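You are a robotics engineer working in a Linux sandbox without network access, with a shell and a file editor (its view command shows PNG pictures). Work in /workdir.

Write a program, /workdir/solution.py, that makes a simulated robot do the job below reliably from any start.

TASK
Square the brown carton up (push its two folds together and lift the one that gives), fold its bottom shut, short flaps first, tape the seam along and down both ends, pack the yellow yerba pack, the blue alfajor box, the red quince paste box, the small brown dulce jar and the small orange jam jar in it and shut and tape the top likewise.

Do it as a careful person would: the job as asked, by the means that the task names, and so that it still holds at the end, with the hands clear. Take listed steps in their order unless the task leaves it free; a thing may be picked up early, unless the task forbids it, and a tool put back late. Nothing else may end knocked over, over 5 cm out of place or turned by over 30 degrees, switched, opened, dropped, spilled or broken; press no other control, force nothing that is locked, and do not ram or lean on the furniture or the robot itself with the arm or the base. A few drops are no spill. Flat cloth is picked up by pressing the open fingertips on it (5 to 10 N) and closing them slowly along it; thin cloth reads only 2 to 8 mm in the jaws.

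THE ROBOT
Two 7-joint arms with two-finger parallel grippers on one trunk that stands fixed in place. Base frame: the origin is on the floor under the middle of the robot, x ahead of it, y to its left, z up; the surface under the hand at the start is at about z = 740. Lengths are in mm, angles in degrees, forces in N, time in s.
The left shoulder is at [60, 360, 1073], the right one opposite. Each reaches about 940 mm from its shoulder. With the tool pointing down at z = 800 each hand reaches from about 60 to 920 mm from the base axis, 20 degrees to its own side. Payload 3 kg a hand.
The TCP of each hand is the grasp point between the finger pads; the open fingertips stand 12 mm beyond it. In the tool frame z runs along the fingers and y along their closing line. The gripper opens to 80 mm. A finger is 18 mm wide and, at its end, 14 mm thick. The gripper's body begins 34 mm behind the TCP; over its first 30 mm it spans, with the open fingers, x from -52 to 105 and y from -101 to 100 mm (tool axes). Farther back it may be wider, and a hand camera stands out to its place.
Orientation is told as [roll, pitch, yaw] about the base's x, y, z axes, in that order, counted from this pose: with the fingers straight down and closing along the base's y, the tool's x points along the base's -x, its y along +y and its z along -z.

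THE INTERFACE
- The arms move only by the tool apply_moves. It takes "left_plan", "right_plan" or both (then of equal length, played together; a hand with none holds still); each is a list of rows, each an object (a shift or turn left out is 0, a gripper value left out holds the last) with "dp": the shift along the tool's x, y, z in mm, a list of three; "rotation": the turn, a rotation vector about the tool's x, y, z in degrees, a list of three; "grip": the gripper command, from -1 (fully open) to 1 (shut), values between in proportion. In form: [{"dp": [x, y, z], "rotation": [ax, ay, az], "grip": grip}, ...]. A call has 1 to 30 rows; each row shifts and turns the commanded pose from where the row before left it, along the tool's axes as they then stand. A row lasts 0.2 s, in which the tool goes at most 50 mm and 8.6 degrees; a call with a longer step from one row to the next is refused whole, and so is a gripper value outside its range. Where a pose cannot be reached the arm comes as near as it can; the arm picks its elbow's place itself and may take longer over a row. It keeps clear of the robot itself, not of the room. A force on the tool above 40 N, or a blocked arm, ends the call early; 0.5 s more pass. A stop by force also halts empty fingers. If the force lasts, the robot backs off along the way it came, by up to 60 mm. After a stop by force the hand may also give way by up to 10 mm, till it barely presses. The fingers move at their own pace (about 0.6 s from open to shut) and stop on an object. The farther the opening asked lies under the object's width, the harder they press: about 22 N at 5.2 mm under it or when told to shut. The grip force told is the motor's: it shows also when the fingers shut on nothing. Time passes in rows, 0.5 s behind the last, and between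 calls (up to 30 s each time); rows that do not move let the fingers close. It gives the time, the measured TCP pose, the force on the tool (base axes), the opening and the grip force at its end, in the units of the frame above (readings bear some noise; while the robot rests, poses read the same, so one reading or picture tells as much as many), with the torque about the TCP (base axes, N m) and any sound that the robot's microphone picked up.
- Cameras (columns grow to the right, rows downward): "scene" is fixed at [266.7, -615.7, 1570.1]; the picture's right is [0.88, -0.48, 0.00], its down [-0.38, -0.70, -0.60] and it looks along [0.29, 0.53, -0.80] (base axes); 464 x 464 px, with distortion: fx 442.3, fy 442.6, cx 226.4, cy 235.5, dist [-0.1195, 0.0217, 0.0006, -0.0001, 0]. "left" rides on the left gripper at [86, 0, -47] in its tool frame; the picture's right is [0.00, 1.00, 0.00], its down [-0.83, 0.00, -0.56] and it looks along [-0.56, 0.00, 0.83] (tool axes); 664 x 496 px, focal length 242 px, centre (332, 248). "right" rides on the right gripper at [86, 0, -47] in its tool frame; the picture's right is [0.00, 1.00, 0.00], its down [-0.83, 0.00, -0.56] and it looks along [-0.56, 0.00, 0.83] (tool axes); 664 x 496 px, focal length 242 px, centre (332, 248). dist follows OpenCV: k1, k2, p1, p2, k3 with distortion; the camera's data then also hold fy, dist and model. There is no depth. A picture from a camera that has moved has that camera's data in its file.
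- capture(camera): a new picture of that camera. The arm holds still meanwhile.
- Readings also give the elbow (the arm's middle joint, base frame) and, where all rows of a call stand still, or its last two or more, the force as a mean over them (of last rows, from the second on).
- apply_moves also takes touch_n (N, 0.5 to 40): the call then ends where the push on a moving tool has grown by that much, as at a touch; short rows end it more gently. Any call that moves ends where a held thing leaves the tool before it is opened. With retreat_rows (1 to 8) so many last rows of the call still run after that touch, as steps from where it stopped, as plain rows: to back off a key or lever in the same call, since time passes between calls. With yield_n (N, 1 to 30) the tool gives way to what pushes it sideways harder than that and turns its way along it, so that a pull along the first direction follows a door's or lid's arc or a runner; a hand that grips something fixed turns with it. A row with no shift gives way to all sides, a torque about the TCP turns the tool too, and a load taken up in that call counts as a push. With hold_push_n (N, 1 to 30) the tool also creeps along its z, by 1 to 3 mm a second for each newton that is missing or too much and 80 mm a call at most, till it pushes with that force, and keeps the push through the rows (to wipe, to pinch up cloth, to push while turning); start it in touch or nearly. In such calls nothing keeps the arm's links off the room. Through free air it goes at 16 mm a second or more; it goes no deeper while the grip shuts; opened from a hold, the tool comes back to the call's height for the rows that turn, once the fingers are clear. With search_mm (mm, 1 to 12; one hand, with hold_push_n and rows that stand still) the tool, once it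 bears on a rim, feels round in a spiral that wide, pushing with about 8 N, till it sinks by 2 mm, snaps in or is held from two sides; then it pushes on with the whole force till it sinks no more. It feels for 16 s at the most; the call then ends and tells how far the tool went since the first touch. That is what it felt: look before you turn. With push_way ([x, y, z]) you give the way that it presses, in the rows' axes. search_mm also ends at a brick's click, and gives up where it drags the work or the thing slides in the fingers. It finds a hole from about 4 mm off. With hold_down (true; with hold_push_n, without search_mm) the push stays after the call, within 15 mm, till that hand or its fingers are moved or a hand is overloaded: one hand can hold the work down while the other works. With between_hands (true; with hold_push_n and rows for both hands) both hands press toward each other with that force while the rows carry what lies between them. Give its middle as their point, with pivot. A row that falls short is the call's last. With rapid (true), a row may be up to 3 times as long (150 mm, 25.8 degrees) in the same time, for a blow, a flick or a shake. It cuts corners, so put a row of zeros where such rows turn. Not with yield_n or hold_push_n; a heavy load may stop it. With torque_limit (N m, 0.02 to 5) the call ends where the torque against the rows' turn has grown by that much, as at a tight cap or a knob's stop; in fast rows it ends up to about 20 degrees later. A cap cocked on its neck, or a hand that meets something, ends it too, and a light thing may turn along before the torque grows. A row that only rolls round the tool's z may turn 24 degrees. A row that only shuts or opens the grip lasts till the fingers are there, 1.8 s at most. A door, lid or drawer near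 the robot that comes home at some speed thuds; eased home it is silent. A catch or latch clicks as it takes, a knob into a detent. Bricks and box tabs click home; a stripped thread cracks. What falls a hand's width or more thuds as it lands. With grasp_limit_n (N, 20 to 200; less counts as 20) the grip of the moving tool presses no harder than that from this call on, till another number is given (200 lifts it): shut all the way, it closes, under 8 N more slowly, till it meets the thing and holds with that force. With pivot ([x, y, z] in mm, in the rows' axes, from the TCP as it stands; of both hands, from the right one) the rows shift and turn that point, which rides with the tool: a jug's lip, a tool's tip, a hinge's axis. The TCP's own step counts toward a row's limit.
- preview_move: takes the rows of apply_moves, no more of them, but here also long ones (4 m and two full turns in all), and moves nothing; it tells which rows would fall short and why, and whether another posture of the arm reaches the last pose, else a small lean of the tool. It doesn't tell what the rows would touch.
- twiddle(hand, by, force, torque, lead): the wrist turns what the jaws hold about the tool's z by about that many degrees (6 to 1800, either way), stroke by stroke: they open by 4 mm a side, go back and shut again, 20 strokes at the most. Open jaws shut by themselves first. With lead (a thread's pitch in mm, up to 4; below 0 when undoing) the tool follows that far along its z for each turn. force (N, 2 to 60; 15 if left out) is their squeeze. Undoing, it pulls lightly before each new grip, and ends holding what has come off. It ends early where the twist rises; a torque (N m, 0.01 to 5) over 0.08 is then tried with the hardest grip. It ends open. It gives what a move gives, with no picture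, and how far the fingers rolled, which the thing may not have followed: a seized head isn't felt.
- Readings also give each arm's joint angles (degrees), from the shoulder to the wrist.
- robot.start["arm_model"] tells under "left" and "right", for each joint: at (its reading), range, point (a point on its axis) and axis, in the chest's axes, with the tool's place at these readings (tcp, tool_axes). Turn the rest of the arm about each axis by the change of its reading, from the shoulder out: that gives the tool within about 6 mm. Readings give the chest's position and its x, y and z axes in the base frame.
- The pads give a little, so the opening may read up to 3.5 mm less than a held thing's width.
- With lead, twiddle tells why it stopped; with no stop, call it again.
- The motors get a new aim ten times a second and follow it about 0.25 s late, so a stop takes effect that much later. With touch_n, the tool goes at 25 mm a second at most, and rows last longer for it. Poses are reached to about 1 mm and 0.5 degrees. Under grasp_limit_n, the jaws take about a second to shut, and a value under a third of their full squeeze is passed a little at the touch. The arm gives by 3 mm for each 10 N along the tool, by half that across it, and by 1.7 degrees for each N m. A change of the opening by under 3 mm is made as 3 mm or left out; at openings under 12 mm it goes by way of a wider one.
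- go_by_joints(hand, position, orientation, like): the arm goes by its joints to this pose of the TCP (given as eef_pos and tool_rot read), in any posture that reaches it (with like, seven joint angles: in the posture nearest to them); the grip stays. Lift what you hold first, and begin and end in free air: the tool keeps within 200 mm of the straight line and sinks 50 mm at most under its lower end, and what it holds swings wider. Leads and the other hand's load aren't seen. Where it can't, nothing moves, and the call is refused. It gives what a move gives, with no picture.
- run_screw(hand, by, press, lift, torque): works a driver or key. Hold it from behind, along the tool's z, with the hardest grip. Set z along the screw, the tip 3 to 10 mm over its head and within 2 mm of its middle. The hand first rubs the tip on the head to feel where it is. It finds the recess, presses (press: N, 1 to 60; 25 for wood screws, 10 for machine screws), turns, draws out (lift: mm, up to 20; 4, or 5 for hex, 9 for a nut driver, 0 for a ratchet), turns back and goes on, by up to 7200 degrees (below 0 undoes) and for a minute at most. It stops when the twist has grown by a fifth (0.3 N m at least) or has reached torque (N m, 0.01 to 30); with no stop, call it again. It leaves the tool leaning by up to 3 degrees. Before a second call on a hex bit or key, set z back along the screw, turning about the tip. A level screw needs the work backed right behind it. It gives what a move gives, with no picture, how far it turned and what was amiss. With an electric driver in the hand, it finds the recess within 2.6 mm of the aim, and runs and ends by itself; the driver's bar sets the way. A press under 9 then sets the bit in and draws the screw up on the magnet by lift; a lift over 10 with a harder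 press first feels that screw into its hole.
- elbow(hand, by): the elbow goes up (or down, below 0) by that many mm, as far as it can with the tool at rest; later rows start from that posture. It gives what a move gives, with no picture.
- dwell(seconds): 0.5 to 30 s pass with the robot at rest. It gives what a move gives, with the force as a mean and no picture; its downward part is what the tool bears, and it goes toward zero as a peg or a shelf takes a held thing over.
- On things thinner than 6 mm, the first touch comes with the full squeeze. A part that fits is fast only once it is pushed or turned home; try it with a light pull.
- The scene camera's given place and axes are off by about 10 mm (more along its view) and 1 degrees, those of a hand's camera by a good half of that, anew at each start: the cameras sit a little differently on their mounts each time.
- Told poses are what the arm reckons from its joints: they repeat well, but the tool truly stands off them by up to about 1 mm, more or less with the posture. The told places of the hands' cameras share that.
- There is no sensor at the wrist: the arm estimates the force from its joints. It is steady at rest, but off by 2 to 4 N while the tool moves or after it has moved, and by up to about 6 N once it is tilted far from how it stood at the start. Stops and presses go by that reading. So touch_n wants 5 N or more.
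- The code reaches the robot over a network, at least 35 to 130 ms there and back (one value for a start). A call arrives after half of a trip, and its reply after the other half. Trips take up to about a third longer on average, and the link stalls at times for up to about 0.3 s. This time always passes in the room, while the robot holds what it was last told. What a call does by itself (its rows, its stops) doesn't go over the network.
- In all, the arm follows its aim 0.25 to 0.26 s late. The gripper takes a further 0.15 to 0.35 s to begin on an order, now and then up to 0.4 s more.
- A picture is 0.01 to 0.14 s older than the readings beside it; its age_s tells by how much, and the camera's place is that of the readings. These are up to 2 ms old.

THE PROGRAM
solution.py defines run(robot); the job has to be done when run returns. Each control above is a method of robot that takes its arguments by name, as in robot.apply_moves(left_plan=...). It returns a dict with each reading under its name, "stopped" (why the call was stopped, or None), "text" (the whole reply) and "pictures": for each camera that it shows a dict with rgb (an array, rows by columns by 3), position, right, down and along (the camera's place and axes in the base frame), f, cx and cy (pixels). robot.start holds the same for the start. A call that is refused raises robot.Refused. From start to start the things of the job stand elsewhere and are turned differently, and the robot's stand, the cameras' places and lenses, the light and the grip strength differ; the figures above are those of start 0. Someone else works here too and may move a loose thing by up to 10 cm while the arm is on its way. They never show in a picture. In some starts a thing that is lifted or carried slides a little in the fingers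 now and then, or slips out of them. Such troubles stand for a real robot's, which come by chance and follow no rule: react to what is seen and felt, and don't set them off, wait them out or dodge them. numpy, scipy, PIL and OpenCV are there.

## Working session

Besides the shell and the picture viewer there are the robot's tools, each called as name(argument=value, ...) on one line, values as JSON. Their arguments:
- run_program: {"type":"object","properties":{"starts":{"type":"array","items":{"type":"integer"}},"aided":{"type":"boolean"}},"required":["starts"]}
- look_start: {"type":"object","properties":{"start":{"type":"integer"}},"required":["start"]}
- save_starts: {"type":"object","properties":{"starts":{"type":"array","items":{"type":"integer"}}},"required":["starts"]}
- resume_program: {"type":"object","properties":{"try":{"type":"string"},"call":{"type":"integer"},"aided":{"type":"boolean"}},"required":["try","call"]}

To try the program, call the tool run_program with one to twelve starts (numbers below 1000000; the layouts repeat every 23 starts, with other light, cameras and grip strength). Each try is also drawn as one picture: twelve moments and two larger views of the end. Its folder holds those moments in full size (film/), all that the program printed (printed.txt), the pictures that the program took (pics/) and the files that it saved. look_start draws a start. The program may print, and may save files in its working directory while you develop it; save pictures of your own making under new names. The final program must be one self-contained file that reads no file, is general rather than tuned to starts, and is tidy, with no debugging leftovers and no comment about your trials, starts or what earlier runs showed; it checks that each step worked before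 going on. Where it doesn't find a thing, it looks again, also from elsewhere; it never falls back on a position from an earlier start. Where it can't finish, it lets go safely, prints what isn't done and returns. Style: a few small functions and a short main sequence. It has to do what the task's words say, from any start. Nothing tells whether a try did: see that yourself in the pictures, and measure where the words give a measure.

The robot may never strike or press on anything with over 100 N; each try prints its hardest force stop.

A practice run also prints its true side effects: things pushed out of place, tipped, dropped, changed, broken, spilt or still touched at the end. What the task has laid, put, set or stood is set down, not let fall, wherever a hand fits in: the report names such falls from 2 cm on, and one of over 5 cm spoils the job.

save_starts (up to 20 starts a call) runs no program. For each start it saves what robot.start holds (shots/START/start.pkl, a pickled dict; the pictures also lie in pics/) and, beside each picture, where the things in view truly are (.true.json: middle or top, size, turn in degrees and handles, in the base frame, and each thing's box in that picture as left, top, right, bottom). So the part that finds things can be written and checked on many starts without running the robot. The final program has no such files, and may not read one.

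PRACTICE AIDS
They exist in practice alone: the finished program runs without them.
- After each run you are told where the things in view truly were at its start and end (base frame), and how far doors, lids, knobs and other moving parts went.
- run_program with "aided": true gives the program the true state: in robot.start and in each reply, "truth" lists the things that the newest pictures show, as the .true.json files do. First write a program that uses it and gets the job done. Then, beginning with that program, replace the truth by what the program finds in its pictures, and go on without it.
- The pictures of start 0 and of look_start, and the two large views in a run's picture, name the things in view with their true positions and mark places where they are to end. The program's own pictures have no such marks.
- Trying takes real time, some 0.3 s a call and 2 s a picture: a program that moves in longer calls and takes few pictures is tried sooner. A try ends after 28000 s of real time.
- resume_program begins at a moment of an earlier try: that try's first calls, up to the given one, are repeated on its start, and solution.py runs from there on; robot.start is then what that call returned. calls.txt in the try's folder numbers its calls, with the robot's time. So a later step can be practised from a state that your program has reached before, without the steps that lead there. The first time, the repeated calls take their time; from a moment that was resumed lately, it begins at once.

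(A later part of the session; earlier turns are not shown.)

```bash
cd /workdir; ls dev dev/src; cat dev/src/a_base.py
```

```text
dev:
a.png
aik.py
aik0.py
b.png
cam.py
clamp0.py
e1.py
e10.py
e11.py
e12.py
e13.py
e14.py
e15.py
e16.py
e17.py
e18.py
e19.py
e2.py
e3.py
e4.py
e5.py
e6.py
e7.py
e8.py
e9.py
flap0.py
gun0.py
k1.py
k2.py
k3.py
k4.py
k5.py
kin.py
lay.py
lib0.py
m0.png
m1.png
mk.sh
mont.py
s1.py
src
t.py
tape0.py
tr.py
v.py
variant.txt

dev/src:
a_base.py
t_clamp.py
x_dev.py
import cv2
import numpy as np
from scipy.optimize import least_squares
from scipy.spatial.transform import Rotation

HANDS = ('left', 'right')


class Trouble(Exception):
    """A step did not work."""


# ---------------------------------------------------------------- poses (4 x 4, mm and degrees)

def shift(x=0.0, y=0.0, z=0.0):
    pose = np.eye(4)
    pose[:3, 3] = x, y, z
    return pose


def spin(vector):
    pose = np.eye(4)
    pose[:3, :3] = Rotation.from_rotvec(vector, degrees=True).as_matrix()
    return pose


def rx(a): return spin([a, 0, 0])
def ry(a): return spin([0, a, 0])
def rz(a): return spin([0, 0, a])
def sin(a): return np.sin(np.radians(a))
def cos(a): return np.cos(np.radians(a))
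def inv(pose): return np.linalg.inv(pose)
def norm(v): return np.linalg.norm(v, axis=-1)
def unit(v): return v / norm(v)[..., None]
def dot(a, b): return (a * b).sum(-1)
def wrap(a, period=360): return (a + period / 2) % period - period / 2
def heading(pose): return np.degrees(np.arctan2(pose[1, 0], pose[0, 0]))
def rotvec(pose): return Rotation.from_matrix(pose[:3, :3]).as_rotvec(degrees=True)
def apply(pose, points): return np.asarray(points, float) @ pose[:3, :3].T + pose[:3, 3]
def place(x, y, z, yaw): return shift(x, y, z) @ rz(yaw)


DOWN = ry(180)                      # fingers down, closing along y, camera towards -x
MIRROR = np.diag([1.0, -1.0, 1.0, 1.0])


def blend(a, b, f):
    pose = a @ spin(f * rotvec(inv(a) @ b))
    pose[:3, 3] = a[:3, 3] + f * (b[:3, 3] - a[:3, 3])
    return pose


def refine(plan, step, turn):
    """Splits the legs of a plan {hand: poses} evenly, for all its hands alike."""
    out = {hand: [poses[0]] for hand, poses in plan.items()}
    for k in range(1, len(next(iter(plan.values())))):
        legs = [inv(poses[k - 1]) @ poses[k] for poses in plan.values()]
        n = int(max(max(norm(leg[:3, 3]) / step, norm(rotvec(leg)) / turn) for leg in legs)) + 1
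        for hand, poses in plan.items():
            out[hand] += [blend(poses[k - 1], poses[k], i / n) for i in range(1, n + 1)]
    return out


def pair(frames, poses):
    """The left hand takes these poses in these frames, the right one their mirror images."""
    frames = frames if isinstance(frames, list) else [frames] * len(poses)
    return {'left': [f @ p for f, p in zip(frames, poses)],
            'right': [f @ MIRROR @ p @ MIRROR for f, p in zip(frames, poses)]}


def part(plan, start, stop=None):
    return {hand: poses[start:stop] for hand, poses in plan.items()}


# ---------------------------------------------------------------- the arms

SHOULDER = np.array([60.0, -360.0, 1073.0])         # of the right arm; the left is its mirror image
LOW = np.array([-164, -99, -164, 6, -164, -33, -209.0])
HIGH = np.array([164, 99, 164, 174, 164, 179, 119.0])
HAND_BALLS = np.array([[0, y, -66, 33] for y in (-68, -34, 0, 34, 68)]
                      + [[0, y, -10, 20] for y in (-36, 0, 36)]
                      + [[86, 0, -62, 24], [50, 0, -85, 24], [0, 0, -120, 46], [0, 0, -165, 48], [0, 0, -207, 55]], float)


def sided(hand, pose):
    return MIRROR @ pose @ MIRROR if hand == 'left' else pose


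def links(hand, q):
    """Elbows, wrists and tool poses for rows of joint angles."""
    def turned(axes, angles): return Rotation.from_euler(axes, angles, degrees=True).as_matrix()
    upper = turned('ZYZ', q[:, :3])
    elbow = SHOULDER + upper @ [82.5, 0, 316]
    fore = upper @ turned('Y', q[:, 3:4])
    wrist = elbow + fore @ [-82.5, 0, 384]
    head = fore @ turned('ZY', q[:, 4:6])
    tool = np.tile(np.eye(4), (len(q), 1, 1))
    tool[:, :3, :3], tool[:, :3, 3] = head @ turned('Z', q[:, 6:]), wrist + head @ [-88, 0, 207]
    side = [1, -1, 1] if hand == 'left' else 1
    return elbow * side, wrist * side, sided(hand, tool)


def postures(hand, pose):
    """The joint angles that reach a pose, for many values of the last joint."""
    def angle(a, b, axis): return np.degrees(np.arctan2(dot(np.cross(a, b), axis), dot(a, b)))
    x, y, z, p = sided(hand, pose)[:3].T
    q7 = np.arange(LOW[6] + 1, HIGH[6], 4.0)
    offset = np.outer(cos(q7), x) - np.outer(sin(q7), y)
    a6 = np.cross(z, offset)
    reach = p - 207 * z + 88 * offset - SHOULDER
    r, upper, fore = norm(reach), np.hypot(316, 82.5), np.hypot(384, 82.5)
    bend1, bend2 = np.arctan2(82.5, 316), np.arctan2(82.5, 384)
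    found = []
    with np.errstate(invalid='ignore'):
        q4 = 180 + np.degrees(bend1 + bend2 - np.arccos((upper ** 2 + fore ** 2 - r ** 2) / (2 * upper * fore)))
        along = unit(reach - a6 * dot(reach, a6)[:, None])
        c = np.cos(np.arccos((fore ** 2 + r ** 2 - upper ** 2) / (2 * fore * r)) + bend2) * r / dot(reach, along)
        for sign in (1, -1):
            a5 = along * c[:, None] + sign * np.cross(a6, along) * np.sqrt(1 - c * c)[:, None]
            a4 = unit(np.cross(reach, a5))
            a3 = a5 * cos(q4)[:, None] - np.cross(a4, a5) * sin(q4)[:, None]
            for front in (1, -1):
                q1 = np.degrees(np.arctan2(front * a3[:, 1], front * a3[:, 0]))
                a2 = np.column_stack([-sin(q1), cos(q1), 0 * q1])
                found.append(np.column_stack([q1, front * np.degrees(np.arccos(a3[:, 2])), angle(a2, a4, a3), q4,
                                              angle(a4, a6, a5), angle(a5, z[None], a6), q7]))
        q = np.vstack(found)
        return q[((q > LOW) & (q < HIGH)).all(1) & (np.abs(q[:, 0]) < 115)]


def balls(hand, q, load=()):
    """Balls that cover an arm, its hand and the load: centres (rows of q, balls, 3) and radii."""
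    elbow, wrist, tool = links(hand, q)
    local = np.vstack([HAND_BALLS, *load])
    on_hand = np.einsum('nij,bj->nbi', tool[:, :3, :3], local[:, :3]) + tool[:, None, :3, 3]
    on_arm = np.stack([wrist + (elbow - wrist) * f for f in np.linspace(0, 1, 6)], 1)
    return np.concatenate([on_hand, on_arm], 1), np.concatenate([local[:, 3], np.full(6, 70.0)])


def block(pose, xs, ys, zs):
    """An obstacle: a box in the given frame."""
    low, high = np.array([xs, ys, zs], float).T
    return inv(pose @ shift(*(low + high) / 2)), (high - low) / 2


def clearance(points, radii, blocks):
    """The least gap between each row of balls and the obstacles."""
    gap = np.full(points.shape[:-2], 1e3)
    for to_local, half in blocks:
        d = np.abs(apply(to_local, points)) - half
        gap = np.minimum(gap, (norm(np.maximum(d, 0)) + np.minimum(d.max(-1), 0) - radii).min(-1))
    return gap


BODY = [block(np.eye(4), (-200, 130), (-250, 250), (0, 1100)), block(np.eye(4), (-200, 140), (-450, 450), (0, 950))]


def best_chain(hand, poses, blocks, load=(), near=None):
    """The postures along a path that keep farthest from joint limits and obstacles: (margin, postures)."""
    rows = []
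    for pose in refine({hand: poses}, 90, 15)[hand]:
        q = postures(hand, pose)
        if not len(q):
            return -99, None
        points, radii = balls(hand, q, load)
        arm = clearance(points[:, -6:], radii[-6:], blocks + BODY)
        merit = np.minimum.reduce([np.minimum(q - LOW, HIGH - q).min(1), q[:, 3] - 35, arm, (points[:, -1, 2] - 1000) / 4])
        state = np.column_stack([q[:, 3:], points[:, -1] / 4])
        cost = 0.02 * np.abs(q[:, :3]).sum(1) + (1400 - points[:, -1, 2]) / 60 - 0.1 * merit
        if rows:
            _, last, last_merit, last_cost, _ = rows[-1]
            jump = np.abs(state[:, None] - last[None]).max(2)
            through = np.where(jump < 30, np.minimum(last_merit[None], merit[:, None]), -99)
            total = last_cost[None] + cost[:, None] + 0.1 * jump
            back = (np.minimum(through, 25) - 0.02 * total).argmax(1)
            merit, cost = through[np.arange(len(q)), back], total[np.arange(len(q)), back]
        else:
            back = np.zeros(len(q), int)
            cost = cost + (0 if near is None else 0.2 * np.abs(q - near).max(1))
        rows.append((q, state, merit, cost, back))
    k = (np.minimum(rows[-1][2], 25) - 0.02 * rows[-1][3]).argmax()
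    margin, chain = rows[-1][2][k], []
    for q, _, _, _, back in rows[::-1]:
        chain.insert(0, q[k])
        k = back[k]
    return margin, np.array(chain)


def hand_gap(poses, blocks, load=()):
    local = np.vstack([HAND_BALLS, *load])
    return clearance(np.array([apply(p, local[:, :3]) for p in poses]), local[:, 3], blocks).min()


class Rig:
    """The robot: readings, straight moves, planned travel and pictures."""

    def __init__(self, robot):
        self.robot = robot
        self.load = {hand: () for hand in HANDS}
        self.mount = {hand: np.eye(4) for hand in HANDS}
        self.read(robot.start)
        self.aim = dict(self.pose)

    def read(self, reply):
        self.reply = reply
        self.pose = {hand: shift(*reply[hand + '_eef_pos']) @ rz(yaw) @ ry(pitch) @ rx(roll) @ DOWN
                     for hand in HANDS for roll, pitch, yaw in [reply[hand + '_tool_rot']]}
        self.q, self.force, self.opening = ({hand: np.array(reply[f'{hand}_{key}'], float) for hand in HANDS}
                                            for key in ('joint angles', 'wrist_force', 'opening'))
        return reply

    def move(self, plan, step=40, turn=7, **options):
        """Follows {hand: poses} in straight legs. Returns what was heard; a touch (touch_n) ends it early."""
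        path = refine({hand: [self.aim[hand], *poses] for hand, poses in plan.items()}, step, turn)
        heard = ''
        for k in range(0, len(next(iter(path.values()))) - 1, 30):
            rows = {}
            for hand, poses in part(path, k, k + 31).items():
                legs = [inv(a) @ b for a, b in zip(poses, poses[1:])]
                rows[hand + '_plan'] = [{'dp': leg[:3, 3].tolist(), 'rotation': rotvec(leg).tolist()} for leg in legs]
                self.aim[hand] = poses[-1]
            reply = self.read(self.robot.apply_moves(**rows, **options))
            heard += ''.join(line for line in reply['text'].splitlines() if line.startswith('heard'))
            errors = [inv(self.aim[hand]) @ self.pose[hand] for hand in plan]
            if reply['stopped'] or any(norm(e[:3, 3]) > 18 or norm(rotvec(e)) > 8 for e in errors):
                self.aim.update({hand: self.pose[hand] for hand in plan})
                if 'touch_n' in options and reply['stopped']:
                    break
                raise Trouble(reply['stopped'] or 'an arm fell short of its aim')
        return heard

    def nudge(self, hands, offset, **options):
        """Shifts hands along the base's axes."""
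        return self.move({hand: [shift(*offset) @ self.aim[hand]] for hand in hands}, **options)

    def grip(self, hands, opening, limit=200):
        rows = {hand + '_plan': [{'grip': float(np.clip(1 - opening / 40, -1, 1))}] for hand in hands}
        self.read(self.robot.apply_moves(**rows, grasp_limit_n=limit))

    def rest(self, seconds):
        self.read(self.robot.dwell(seconds=seconds))

    def room(self, hand, q, blocks):
        """The least gap to obstacles, the trunk and the other arm, for rows of joint angles."""
        other = HANDS[hand == 'left']
        points, radii = balls(hand, q, self.load[hand])
        others, sizes = balls(other, self.q[other][None], self.load[other])
        between = norm(points[:, :, None] - others[0]) - radii[:, None] - sizes
        return np.minimum(clearance(points, radii, blocks + BODY), between.min((1, 2)))

    def route(self, hand, goal, blocks, rng):
        """Joint angles along a free way to the goal, or None."""
        start = self.q[hand]
        ends = self.room(hand, np.array([start, goal]), blocks)
        for attempt in range(600):
            fractions = [[], [0.5], [0.25, 0.75]][min(attempt, 1 + attempt % 2)]
            vias = [np.clip(start + (goal - start) * f + rng.normal(0, 6 + attempt / 15, 7), LOW + 8, HIGH - 8) for f in fractions]
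            stops = [start, *vias, goal]
            way = np.vstack([np.linspace(a, b, int(np.abs(b - a).max() / 2.5) + 2)[1:] for a, b in zip(stops, stops[1:])])
            gone = [np.abs(way - end).max(1) for end in (start, goal)]
            need = np.minimum.reduce([ends[0] - 3 + gone[0] / 2, ends[1] - 3 + gone[1] / 2, np.full(len(way), 35.0)])
            if (self.room(hand, way, blocks) > need).all():
                return np.vstack([np.linspace(a, b, int(np.abs(b - a).max() / 35) + 2)[1:] for a, b in zip(stops, stops[1:])])

    def travel(self, hand, poses, blocks, work=None):
        """Goes round the obstacles to the first pose, in a posture from which the others can be followed."""
        margin, chain = best_chain(hand, poses, blocks if work is None else work, self.load[hand], self.q[hand])
        if margin < -5:
            raise Trouble(f'a place is out of the {hand} arm\'s reach')
        rng = np.random.default_rng(0)
        for _ in range(4):
            way = self.route(hand, chain[0], blocks, rng)
            if way is None:
                break
            try:
                for q, pose in zip(way, links(hand, way)[2]):
                    self.hop(hand, pose, q)
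                return
            except self.robot.Refused:
                continue
        raise Trouble(f'the {hand} arm finds no free way')

    def hop(self, hand, pose, q):
        r = (pose @ DOWN)[:3, :3]
        yaw = np.degrees(np.arctan2(r[1, 0], r[0, 0]))
        r = rz(-yaw)[:3, :3] @ r
        angles = [np.degrees(np.arctan2(-r[1, 2], r[1, 1])), np.degrees(np.arctan2(-r[2, 0], r[0, 0])), yaw]
        reply = self.read(self.robot.go_by_joints(hand=hand, position=pose[:3, 3].tolist(),
                                                  orientation=[float(a) for a in angles], like=q.tolist()))
        self.aim[hand] = self.pose[hand] if reply['stopped'] else pose
        if reply['stopped']:
            raise Trouble(reply['stopped'])
```

```bash
cd /workdir; cat dev/src/x_dev.py dev/src/t_clamp.py; cat dev/v.py; cat dev/cam.py; ls runs | tail -50
```

```text
import json, os
np.set_printoptions(suppress=True, precision=1, linewidth=200)
def truth(rep, name):
    for t in rep.get('truth', []):
        if t['name'] == name: return t
def flaps(rep):
    out = []
    for t in rep.get('truth', []):
        n = t['name']
        if n == 'brown carton': out.append(f"C{[round(x) for x in t['centre']]} y{t['yaw']:.0f} t{t['tilt']}")
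        elif n == 'brown carton inside': out.append(f"I{[round(x) for x in t['top']]}")
        elif n in ('brown carton left wall', 'brown carton right wall'): out.append(f"w={t['now']:.0f}")
        elif n.startswith('brown carton') and n.endswith('flap'): out.append(n.split()[3][0].upper() + n.split()[2][0] + f"={t['now']:.0f}")
    return ' '.join(sorted(set(out)))
def say(rig, *a): print(*a, rig.force['left'].round(0), rig.force['right'].round(0), flaps(rig.reply))
def snap(rig, *cams):
    for c in cams: rep = rig.robot.capture(camera=c)
    return rep
def world2():
    T = np.eye(4)
    return [block(T, (348, 1148), (-800, 400), (600, 740)), block(place(805, -190, 740, -2) @ ry(36), (0, 150), (-210, 210), (0, 328)),
            block(place(709, 69, 740, -112), (-75, 75), (-140, 135), (0, 75)), block(place(579, -635, 740, 0), (-153, 153), (-62, 62), (0, 58))]
def clamp_pose(half, roll):
    lean = 20 * cos(roll)
    return shift(0, half + 9 * abs(sin(lean))) @ ry(roll) @ rx(lean - 90) @ rz(90) @ DOWN @ shift(0, 0, -12)


def clamp_plan(start, end, size, contact, roll, turn):
    """Clamp a box of this size standing at start, turn it about y, and set it down at end."""
    half, top = size[1] / 2, np.hypot(size[0], size[2]) / 2 + 15 if turn else size[2] / 2 + 5
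    low = size[0] / 2 if turn == 90 else size[2] / 2
    stations = [(0, size[2] / 2, 22), (0, size[2] / 2, 6), (0, size[2] / 2, -4.5)]
    stations += [(f, top, -4.5) for f in np.linspace(0, 1, 13)] + [(1, low + 8, -4.5), (1, low - 1, -4.5), (1, low - 1, 22)]
    frames = [blend(start, end, f) @ shift(*apply(shift(0, 0, z) @ ry(turn * f), contact)) for f, z, _ in stations]
    return pair(frames, [clamp_pose(half + gap, roll + turn * f) for f, _, gap in stations])
def score(plan, blocks):
    return [round(best_chain(h, plan[h], blocks)[0]) for h in plan], [round(hand_gap(plan[h], blocks)) for h in plan]
#!/usr/bin/env python3
"""v.py out cols scale files... ; file spec: path[:x0,y0,x1,y1][@r]"""
import sys,cv2,numpy as np,os
out,cols,sc=sys.argv[1],int(sys.argv[2]),float(sys.argv[3])
ims=[]
for f in sys.argv[4:]:
    rot=f.endswith('@r'); f=f[:-2] if rot else f
    box=None
    if ':' in f: f,b=f.split(':'); box=[int(x) for x in b.split(',')]
    im=cv2.imread(f)
    if box: im=im[box[1]:box[3],box[0]:box[2]]
    if rot: im=im[::-1,::-1]
    im=cv2.resize(np.ascontiguousarray(im),None,fx=sc,fy=sc,interpolation=cv2.INTER_CUBIC if sc>1 else cv2.INTER_AREA)
    cv2.putText(im,os.path.basename(f)[:-4],(3,14),0,0.5,(0,255,255),1)
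    ims.append(im)
H=max(i.shape[0] for i in ims);W=max(i.shape[1] for i in ims)
ims=[cv2.copyMakeBorder(i,0,H-i.shape[0],0,W-i.shape[1],0) for i in ims]
while len(ims)%cols: ims.append(np.zeros_like(ims[0]))
cv2.imwrite(out,np.vstack([np.hstack(ims[r:r+cols]) for r in range(0,len(ims),cols)]))
import json,cv2,numpy as np
def load(path):
    d=json.load(open(path[:-4]+'.json')); d={k:(np.array(v) if isinstance(v,list) else v) for k,v in d.items()}
    d['rgb']=cv2.imread(path)[:,:,::-1].copy(); return d
def project(c,P):
    P=np.asarray(P,float)-c['position']; z=P@c['along']; x=P@c['right']/z; y=P@c['down']/z
    if 'dist' in c and c['dist'] is not None:
        k1,k2,p1,p2,k3=c['dist']; r=x*x+y*y; s=1+k1*r+k2*r*r+k3*r**3
        x,y=x*s+2*p1*x*y+p2*(r+2*x*x), y*s+p1*(r+2*y*y)+2*p2*x*y
    return np.stack([c['cx']+c['f']*x,c['cy']+c.get('fy',c['f'])*y],-1)
def ortho(c,o,ex,ey,xr,yr,res,grid=10):
    xs=np.arange(xr[0],xr[1],res); ys=np.arange(yr[1],yr[0],-res)
    P=np.asarray(o,float)+xs[None,:,None]*np.asarray(ex,float)+ys[:,None,None]*np.asarray(ey,float)
    uv=(project(c,P)-0.5).astype(np.float32)
    im=cv2.remap(c['rgb'],uv[...,0],uv[...,1],cv2.INTER_CUBIC)
    if grid:
        ov=im.copy()
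        for x in np.arange(np.ceil(xr[0]/grid)*grid,xr[1],grid):
            i=int(round((x-xr[0])/res)); cv2.line(ov,(i,0),(i,im.shape[0]),(0,255,255),1)
        for y in np.arange(np.ceil(yr[0]/grid)*grid,yr[1],grid):
            i=int(round((yr[1]-y)/res)); cv2.line(ov,(0,i),(im.shape[1],i),(0,255,255),1)
        im=cv2.addWeighted(im,0.75,ov,0.25,0)
        for x in np.arange(np.ceil(xr[0]/grid/2)*grid*2,xr[1],grid*2):
            cv2.putText(im,'%d'%x,(int((x-xr[0])/res)+1,10),0,0.35,(255,255,255),1)
        for y in np.arange(np.ceil(yr[0]/grid/2)*grid*2,yr[1],grid*2):
            cv2.putText(im,'%d'%y,(1,int((yr[1]-y)/res)-2),0,0.35,(255,255,255),1)
    return im
def save(p,im): cv2.imwrite(p,im[:,:,::-1])
006_start11
006_start2
006_start3
006_start4
006_start5
006_start6
006_start7
006_start8
006_start9
007_start2
008_start2
009_start2
009_start25
009_start48
010_start2
011_start2
012_start2
013_start2
014_start2
015_start2
016_start2
017_start2
018_start2
019_start2
020_start2
021_start2
022_start2
023_start2
024_start2
025_start2
026_start2
027_start2
028_start2
029_start2
030_start2
031_start2
032_start2
033_start2
034_start0
034_start1
034_start10
034_start11
034_start2
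034_start3
034_start4
034_start5
034_start6
034_start7
034_start8
034_start9
```

```bash
cd /workdir/dev; for f in e11.py e12.py flap0.py e14.py e15.py e16.py e17.py e18.py e19.py; do echo "#### $f"; cat $f; done
```

```text
#### e11.py
def run(robot):
    g = Rig(robot)
    t = truth(robot.start, 'brown carton'); C = np.array([*t['centre'][:2], 740.]); a = np.radians(t['yaw'])
    u = np.array([np.cos(a), np.sin(a), 0]); v = np.cross(Z, u)
    def tipL(uu, z, lean=0, d=7.):
        R = turn(v, -lean) @ frame(-Z, -u); return (C + u * uu + Z * z - R @ np.array([-9, 0, d]), R)
    def tipR(uu, z, lean=0, d=7.):
        R = turn(v, lean) @ frame(-Z, u); return (C + u * uu + Z * z - R @ np.array([-9, 0, d]), R)
    g.move(left=tipL(-135, 120), right=tipR(295, 120, -14), grip=-0.25)
    g.move(left=tipL(-130, 20, 5), right=tipR(292, 20, -14), step=30)
    g.move(left=tipL(-130, 8, 5), right=tipR(292, 7, -14), step=4)
    robot.capture(camera='right')
    rep = g.move(left=tipL(-117, 8, 5), right=tipR(277, 7, -14), step=5)
    rep = g.move(left=tipL(-111, 8, 5), right=tipR(271, 19, -14), step=3); print(brief(rep))
    def conf(th, tilt, ub):
        r = np.radians(th); b = np.radians(tilt)
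        B = np.array([ub, 3.5]); A = B + 240 * np.array([-np.cos(b), np.sin(b)]); Cc = B + 160 * np.array([np.cos(r - b), np.sin(r - b)])
        return A, Cc
    K = [(15, 0, 120, 5, -10, 5, 7), (30, 0, 120, 5, -5, 2, 7), (45, 3, 120, 8, 0, 0, 7), (60, 12, 120, 15, 5, -1, 7), (75, 22, 120, 28, 15, -2, 7), (90, 30, 120, 38, 25, -2, 8), (105, 35, 120, 42, 30, -3, 9), (118, 38, 120, 46, 35, -3, 10),
         (130, 40, 110, 52, 38, -3, 10), (140, 42, 100, 57, 40, -3, 10), (133, 48, 80, 50, 42, -3, 10), (125, 55, 60, 40, 45, -3, 10), (118, 62, 45, 32, 47, -3, 10), (112, 70, 30, 22, 48, -3, 10), (106, 80, 20, 12, 50, -3, 10)]
    for th, tilt, ub, ll, lr, sq, d in K:
        A, Cc = conf(th, tilt, ub); e = unit(Cc - A) * sq
        rep = g.move(left=tipL(A[0] + e[0], A[1] + e[1] + 4 * (th < 40), ll, d), right=tipR(Cc[0] - e[0], Cc[1] - e[1], lr, d), step=6); print(th, tilt, g.force('left'), g.force('right'), brief(rep))
        if th in (140, 106): robot.capture(camera='right'); robot.capture(camera='left'); robot.capture(camera='scene')
    def strut(tilt, pen):
        b = np.radians(tilt); A = np.array([20, 3.5]) + (243 - pen) * np.array([-np.cos(b), np.sin(b)]); return tipL(A[0], A[1], 92 - tilt, 12)
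    rep = g.move(left=strut(80, 2), step=3); print(g.force('left'), brief(rep))
    for d in (5, 12, 25, 60):
        rep = g.move(right=tipR(Cc[0] + d, Cc[1] - min(d, 15), lr, 10), step=5); print(d, g.force('left'), brief(rep))
    for tilt in (85, 90, 95):
        rep = g.move(left=strut(tilt, 2), step=5); print(tilt, g.force('left'), brief(rep))
    robot.capture(camera='left')
    rep = g.move(left=[strut(90, 2), strut(90, -30)], step=5); print(brief(rep))
    rep = robot.dwell(seconds=3); print(brief(rep))
    state(robot.capture(camera='scene'))
#### e12.py
def run(robot):
    g = Rig(robot)
    c = np.array([560, -313 + 7, 891.])
    g.move(left=(g.pose('left')[0] + [0, 120, 0], None), right=(g.pose('right')[0] + [0, -20, 160], None), grip=-0.25)
    P = clamp_poses(c + Z * 90, 0, -90, 170)
    for h in P: joints_to(g, h, *P[h])
    jj(g)
    g.move(**seq([clamp_poses(c, 0, -90, 140), clamp_poses(c, 0, -90, 105)]))
    robot.capture(camera='left'); robot.capture(camera='right'); rep = robot.capture(camera='scene')
    for half in (88, 83, 79.5):
        rep = g.move(**clamp_poses(c, 0, -90, half), step=4); print(half, g.force('left'), g.force('right'), pose_line(rep))
    rep = g.move(**clamp_poses(c + Z * 70, 0, -90, half), step=15); print(g.force('left'), g.force('right'), pose_line(rep))
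    m1 = np.array([560, -306, 935.]); m2 = np.array([560, -230, 935.])
    def at(m, psi): return clamp_poses(m + turn([0, 1, 0], psi + 90) @ Z * 28, 0, psi, half)
    rep = g.move(**seq([at(m1 + (m2 - m1) * f, -90 + 90 * f) for f in np.linspace(0, 1, 14)])); print(g.force('left'), g.force('right'), pose_line(rep)); jj(g)
    c = m2 + [28, 0, 0]; c[2] = 880
    rep = g.move(**clamp_poses(c, 0, 0, half), step=20); c[2] = 870
    rep = g.move(**clamp_poses(c, 0, 0, half), step=3); print(g.force('left'), g.force('right'), pose_line(rep))
    robot.capture(camera='scene')
    rep = g.move(**clamp_poses(c, 0, 0, 100), step=4); print(g.force('left'), g.force('right'), pose_line(rep))
    rep = g.move(**seq([clamp_poses(c, 0, 0, 130), clamp_poses(c + Z * 200, 0, 0, 170, 20)])); jj(g)
    robot.capture(camera='left'); robot.capture(camera='right'); rep = robot.capture(camera='scene'); print(pose_line(rep))
#### flap0.py
def flaps(rep):
    out = []
    for t in rep.get('truth', []):
        n = t['name']
        if n == 'brown carton': out.append(f"C{[round(x) for x in t['centre']]} y{t['yaw']:.0f} t{t['tilt']}")
        elif n == 'brown carton left wall': out.append(f"w={t['now']:.0f}")
        elif n.startswith('brown carton') and n.endswith('flap'): out.append(n.split()[3][0].upper() + n.split()[2][0] + f"={t['now']:.0f}")
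    return ' '.join(sorted(out))
def FF(g): return f"{g.force('left').round(0)} {g.force('right').round(0)}"
def short_pose(c, e, s, cam, r, phi, lam=22, mu=20, H=919):
    n = np.cross(Z, e); f = np.radians(phi)
    P = np.array([c[0], c[1], H]) + s * e * 121.5 + r * (-s * np.sin(f) * e + np.cos(f) * Z) + 2 * (s * np.cos(f) * e + np.sin(f) * Z) - cam * n * 10
    R = turn(n, s * mu) @ turn(e, cam * lam) @ frame(-Z, cam * n)
    k = np.sign(R[:, 1] @ (-s * e))
    return P - R @ np.array([-7, k * 50, 11.]), R
def long_pose(c, e, s, r, phi, mu=30, H=923, along=0):
    n = np.cross(Z, e) * s; f = np.radians(phi)
    P = np.array([c[0], c[1], H]) + e * along + n * 81.75 + r * (-np.sin(f) * n + np.cos(f) * Z) + 2 * (np.cos(f) * n + np.sin(f) * Z)
    R = turn(np.cross(Z, n), mu) @ frame(-Z, n)
    k = np.clip((phi - 30) / 60, 0, 1)
    return P - R @ np.array([-9 + 16 * k, 0, 11.]), R
#### e14.py
def run(robot):
    g = Rig(robot)
    c0 = np.array([541, -191, 0.]); c1 = np.array([490, -190, 0.])
    def at(f, z): 
        T = turn(Z, 50 + 25 * f); return (c0 + (c1 - c0) * f + T @ np.array([0, 81, z]), T @ down(0))
    g.move(left=[at(0, 1030), at(0, 985)], step=25); g.grip('left', 0)
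    rep = g.move(left=[at(f, 986) for f in np.linspace(0, 1, 8)], step=15); print(FF(g), flaps(rep))
    g.grip('left', 30); g.move(left=at(1, 1080))
    rep = robot.capture(camera='left'); print(flaps(rep))
    e = turn(Z, 75) @ np.array([1, 0, 0.])
    def both(r, phi, dz=0, **k): return {h: (lambda p, R: (p + Z * dz, R))(*short_pose(c1, e, s, 1, r, phi, lam=0, mu=30)) for h, s in (('left', 1), ('right', -1))}
    g.move(**both(60, -30, 120), grip=-1)
    g.move(**both(60, -30), step=25); jj(g); print(FF(g))
    robot.capture(camera='scene')
    for phi in (0, 15, 30, 50, 70, 90):
        rep = g.move(**both(55 if phi < 40 else 48, phi), step=7); print(phi, FF(g), flaps(rep))
    robot.capture(camera='scene')
    rep = g.move(**seq([both(48, p) for p in (70, 50, 30, 10)]), step=7); print('back', FF(g), flaps(rep))
    rep = g.move(**seq([both(48, p) for p in (30, 50, 70, 90)] + [both(47, 105)]), step=7); print(105, FF(g), flaps(rep))
    rep = g.move(**both(45, 120), step=5); print(120, FF(g), flaps(rep))
    rep = g.move(**seq([both(48, p) for p in (100, 70, 50, 30)] + [both(58, 30, 100)]), step=10); print('back', FF(g), flaps(rep))
    print(flaps(robot.dwell(seconds=10)))
    print(flaps(robot.capture(camera='scene')))
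#### e15.py
def run(robot):
    g = Rig(robot)
    c1 = np.array([489, -187, 0.]); e = turn(Z, 76) @ np.array([1, 0, 0.])
    def both(r, phi, dz=0, **k): return {h: (lambda p, R: (p + Z * dz, R))(*long_pose(c1, e, s, r, phi)) for h, s in (('left', 1), ('right', -1))}
    g.move(left=(g.pose('left')[0] + [0, 40, 110], None), right=(g.pose('right')[0] + [0, -40, 110], None))
    g.move(left=(g.pose('left')[0] + [0, 120, 30], None), right=(g.pose('right')[0] + [60, -120, 50], None), grip=-0.5)
    P = both(60, -25, 130)
    for h in ('right', 'left'): joints_to(g, h, *P[h])
    g.move(**both(60, -25), step=25); jj(g); print(FF(g))
    robot.capture(camera='scene')
    for phi in (0, 15, 30, 50, 70, 85, 90, 94):
        rep = g.move(**both(55 if phi < 40 else 48, phi), step=7); print(phi, FF(g), flaps(rep))
        if rep['stopped']: return
    robot.capture(camera='scene'); jj(g)
    for i in range(1): rep = g.take(robot.dwell(seconds=20)); print('dwell', FF(g), flaps(rep))
    rep = g.move(**seq([both(48, p) for p in (70, 50, 30)] + [both(58, 20, 100)]), step=10); print('back', FF(g), flaps(rep))
    print(flaps(robot.capture(camera='scene')))
#### e16.py
def run(robot):
    g = Rig(robot)
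    c0 = np.array([489, -187, 0.]); c1 = np.array([530, -190, 0.]); e = turn(Z, 32) @ np.array([1, 0, 0.])
    def both(r, phi, dz=0, **k): return {h: (lambda p, R: (p + Z * dz, R))(*long_pose(c1, e, s, r, phi)) for h, s in (('left', 1), ('right', -1))}
    g.move(left=(g.pose('left')[0] + [0, 40, 110], None), right=(g.pose('right')[0] + [0, -40, 110], None))
    g.move(left=(g.pose('left')[0] + [0, 20, 30], None), right=(g.pose('right')[0] + [60, -200, 50], None), grip=0)
    def at(f, z): 
        T = turn(Z, 76 - 44 * f); return (c0 + (c1 - c0) * f + T @ np.array([0, 81, z]), T @ down(0))
    g.move(left=[at(0, 1080), at(0, 1030), at(0, 985)], step=25); g.grip('left', 0)
    rep = g.move(left=[at(f, 986) for f in np.linspace(0, 1, 12)], step=15); print(FF(g), flaps(rep))
    g.grip('left', 30); g.move(left=at(1, 1080))
    P = both(60, -25, 130)
    for h in ('left', 'right'): joints_to(g, h, *P[h])
    g.move(**both(60, -25), step=25, grip=-0.5)
    rep = g.move(**seq([both(55 if phi < 40 else 48, phi) for phi in (0, 15, 30, 50, 70, 85, 94)]), step=7); print(FF(g), flaps(rep))
    robot.dwell(seconds=10)
    rep = g.move(**seq([both(48, p) for p in (70, 50, 30)] + [both(58, 20, 100), both(120, -50, 100)]), step=15); print('back', FF(g), flaps(rep))
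    joints_to(g, 'right', *look_pose(np.array([520, -560, 1020.]), [540, -560, 740], [-1, 0, 0]))
    t = truth(robot.capture(camera='right'), 'red tape gun')
    c = np.array(t['centre']); G = turn(Z, t['yaw']); P = c + G @ pg; R = G @ Tg
    g.move(right=(P + Z * 60, R), grip=-0.3); g.move(right=(P, R), step=15); g.grip('right', 0)
    g.move(right=(P + Z * 300, R), step=30)
    RL = down(32); H = c1 - e * 70
    joints_to(g, 'left', H + Z * 1060, RL)
    g.move(left=(H + Z * 990, RL), grip=-0.25); rep = g.move(left=(H + Z * 934, RL), step=6); print(FF(g), flaps(rep))
    rep = g.move(left=(H + Z * 931, RL), step=6); print(FF(g), flaps(rep))
    joints_to(g, 'right', *gp(c1 + e * 160 + Z * 1000, 0, -e)); jj(g)
    rep = g.move(right=gp(c1 + e * 150 + Z * 878, 0, -e), step=20); print(FF(g), flaps(rep), slip(g, rep))
    robot.capture(camera='left'); robot.capture(camera='right'); rep = robot.capture(camera='scene'); print(names(rep))
#### e17.py
def run(robot):
    g = Rig(robot)
    g.aim['left'] = (np.array([530, -190, 931.]) - e * 70, down(32)); g.aim['right'] = gp(np.array([530, -190, 878]) + e * 150, 0, -e)
    g.move(left=(g.aim['left'][0] - Z * 5, None), step=3)
    g.move(right=gp(c1 + e * 145 + Z * 870, 0, -e), step=5)
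    for a in (134, 132, 130, 128): go(g, a, 870, step=2)
    for z in (880, 900, 915): go(g, 128, z)
    for t in (15, 30, 45, 60, 75, 90): go(g, 120 + 8 * np.cos(np.radians(t)) + 0, 921 + 13.5 * np.sin(np.radians(t)), step=3)
    for a in (110, 30): rep = go(g, a, 934.5, step=8)
    rep = g.move(left=(g.aim['left'][0] + Z * 60 - e * 20, None), step=15); print(flaps(rep))
    rep = g.move(left=(g.aim['left'][0] + Z * 40 + n * 150, None), grip=-1)
    print(flaps(view(g, 260, 200, 980, 100, 890)))
#### e18.py
def run(robot):
    g = Rig(robot)
    g.move(left=(g.pose('left')[0] + Z * 80 + n * 60, None), right=(g.pose('right')[0] + Z * 100 - e * 20, None), grip=None)
    g.move(right=gp(np.array([560, -520, 1000.]), 0, -e)); g.grip('left', 80)
    print(flaps(view(g, 260, 130, 1000, 120, 890)))
    print(flaps(view(g, 0, 130, 1130, 0, 920)))
    rep = view(g, -260, 130, 1000, -120, 890); rep = robot.capture(camera='scene')
    print(names(rep)); print(truth(rep, 'brown carton'))
#### e19.py
def run(robot):
    g = Rig(robot)
    P = np.array([470, 230., 740]); h = 'left'
    P = np.array([560, -400., 752.]); h = 'right'
    g.grip(h, 0)
    def probe(tag, R, lo):
        joints_to(g, h, P + Z * 220, R)
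        g.move(**{h: (P + Z * (lo + 25), R)}, step=30)
        rep = g.move(**{h: (P + Z * (lo - 45), R)}, step=5, touch_n=8)
        p, Q = g.pose(h); print(tag, 'tcp z', round(p[2] - 752, 1), 'F', g.force(h).round(0), 'T', rep[h + '_torque'], 'axes z', Q[2].round(3))
        g.move(**{h: (P + Z * 220, R)})
    Y = np.array([0, 1., 0]); X = np.array([1., 0, 0])
    probe('flat', down(0), 12)
    for a, lo in ((25, 15), (35, 35), (50, 60), (65, 85)): probe(f'cam {a}', turn(Y, -a) @ down(0), lo)
    for a, lo in ((50, 20), (60, 30), (70, 40)): probe(f'back {a}', turn(Y, -a) @ down(180), lo)
    for a, lo in ((30, 22), (45, 48), (60, 70)): probe(f'side {a}', turn(Y, -a) @ down(90), lo)
```

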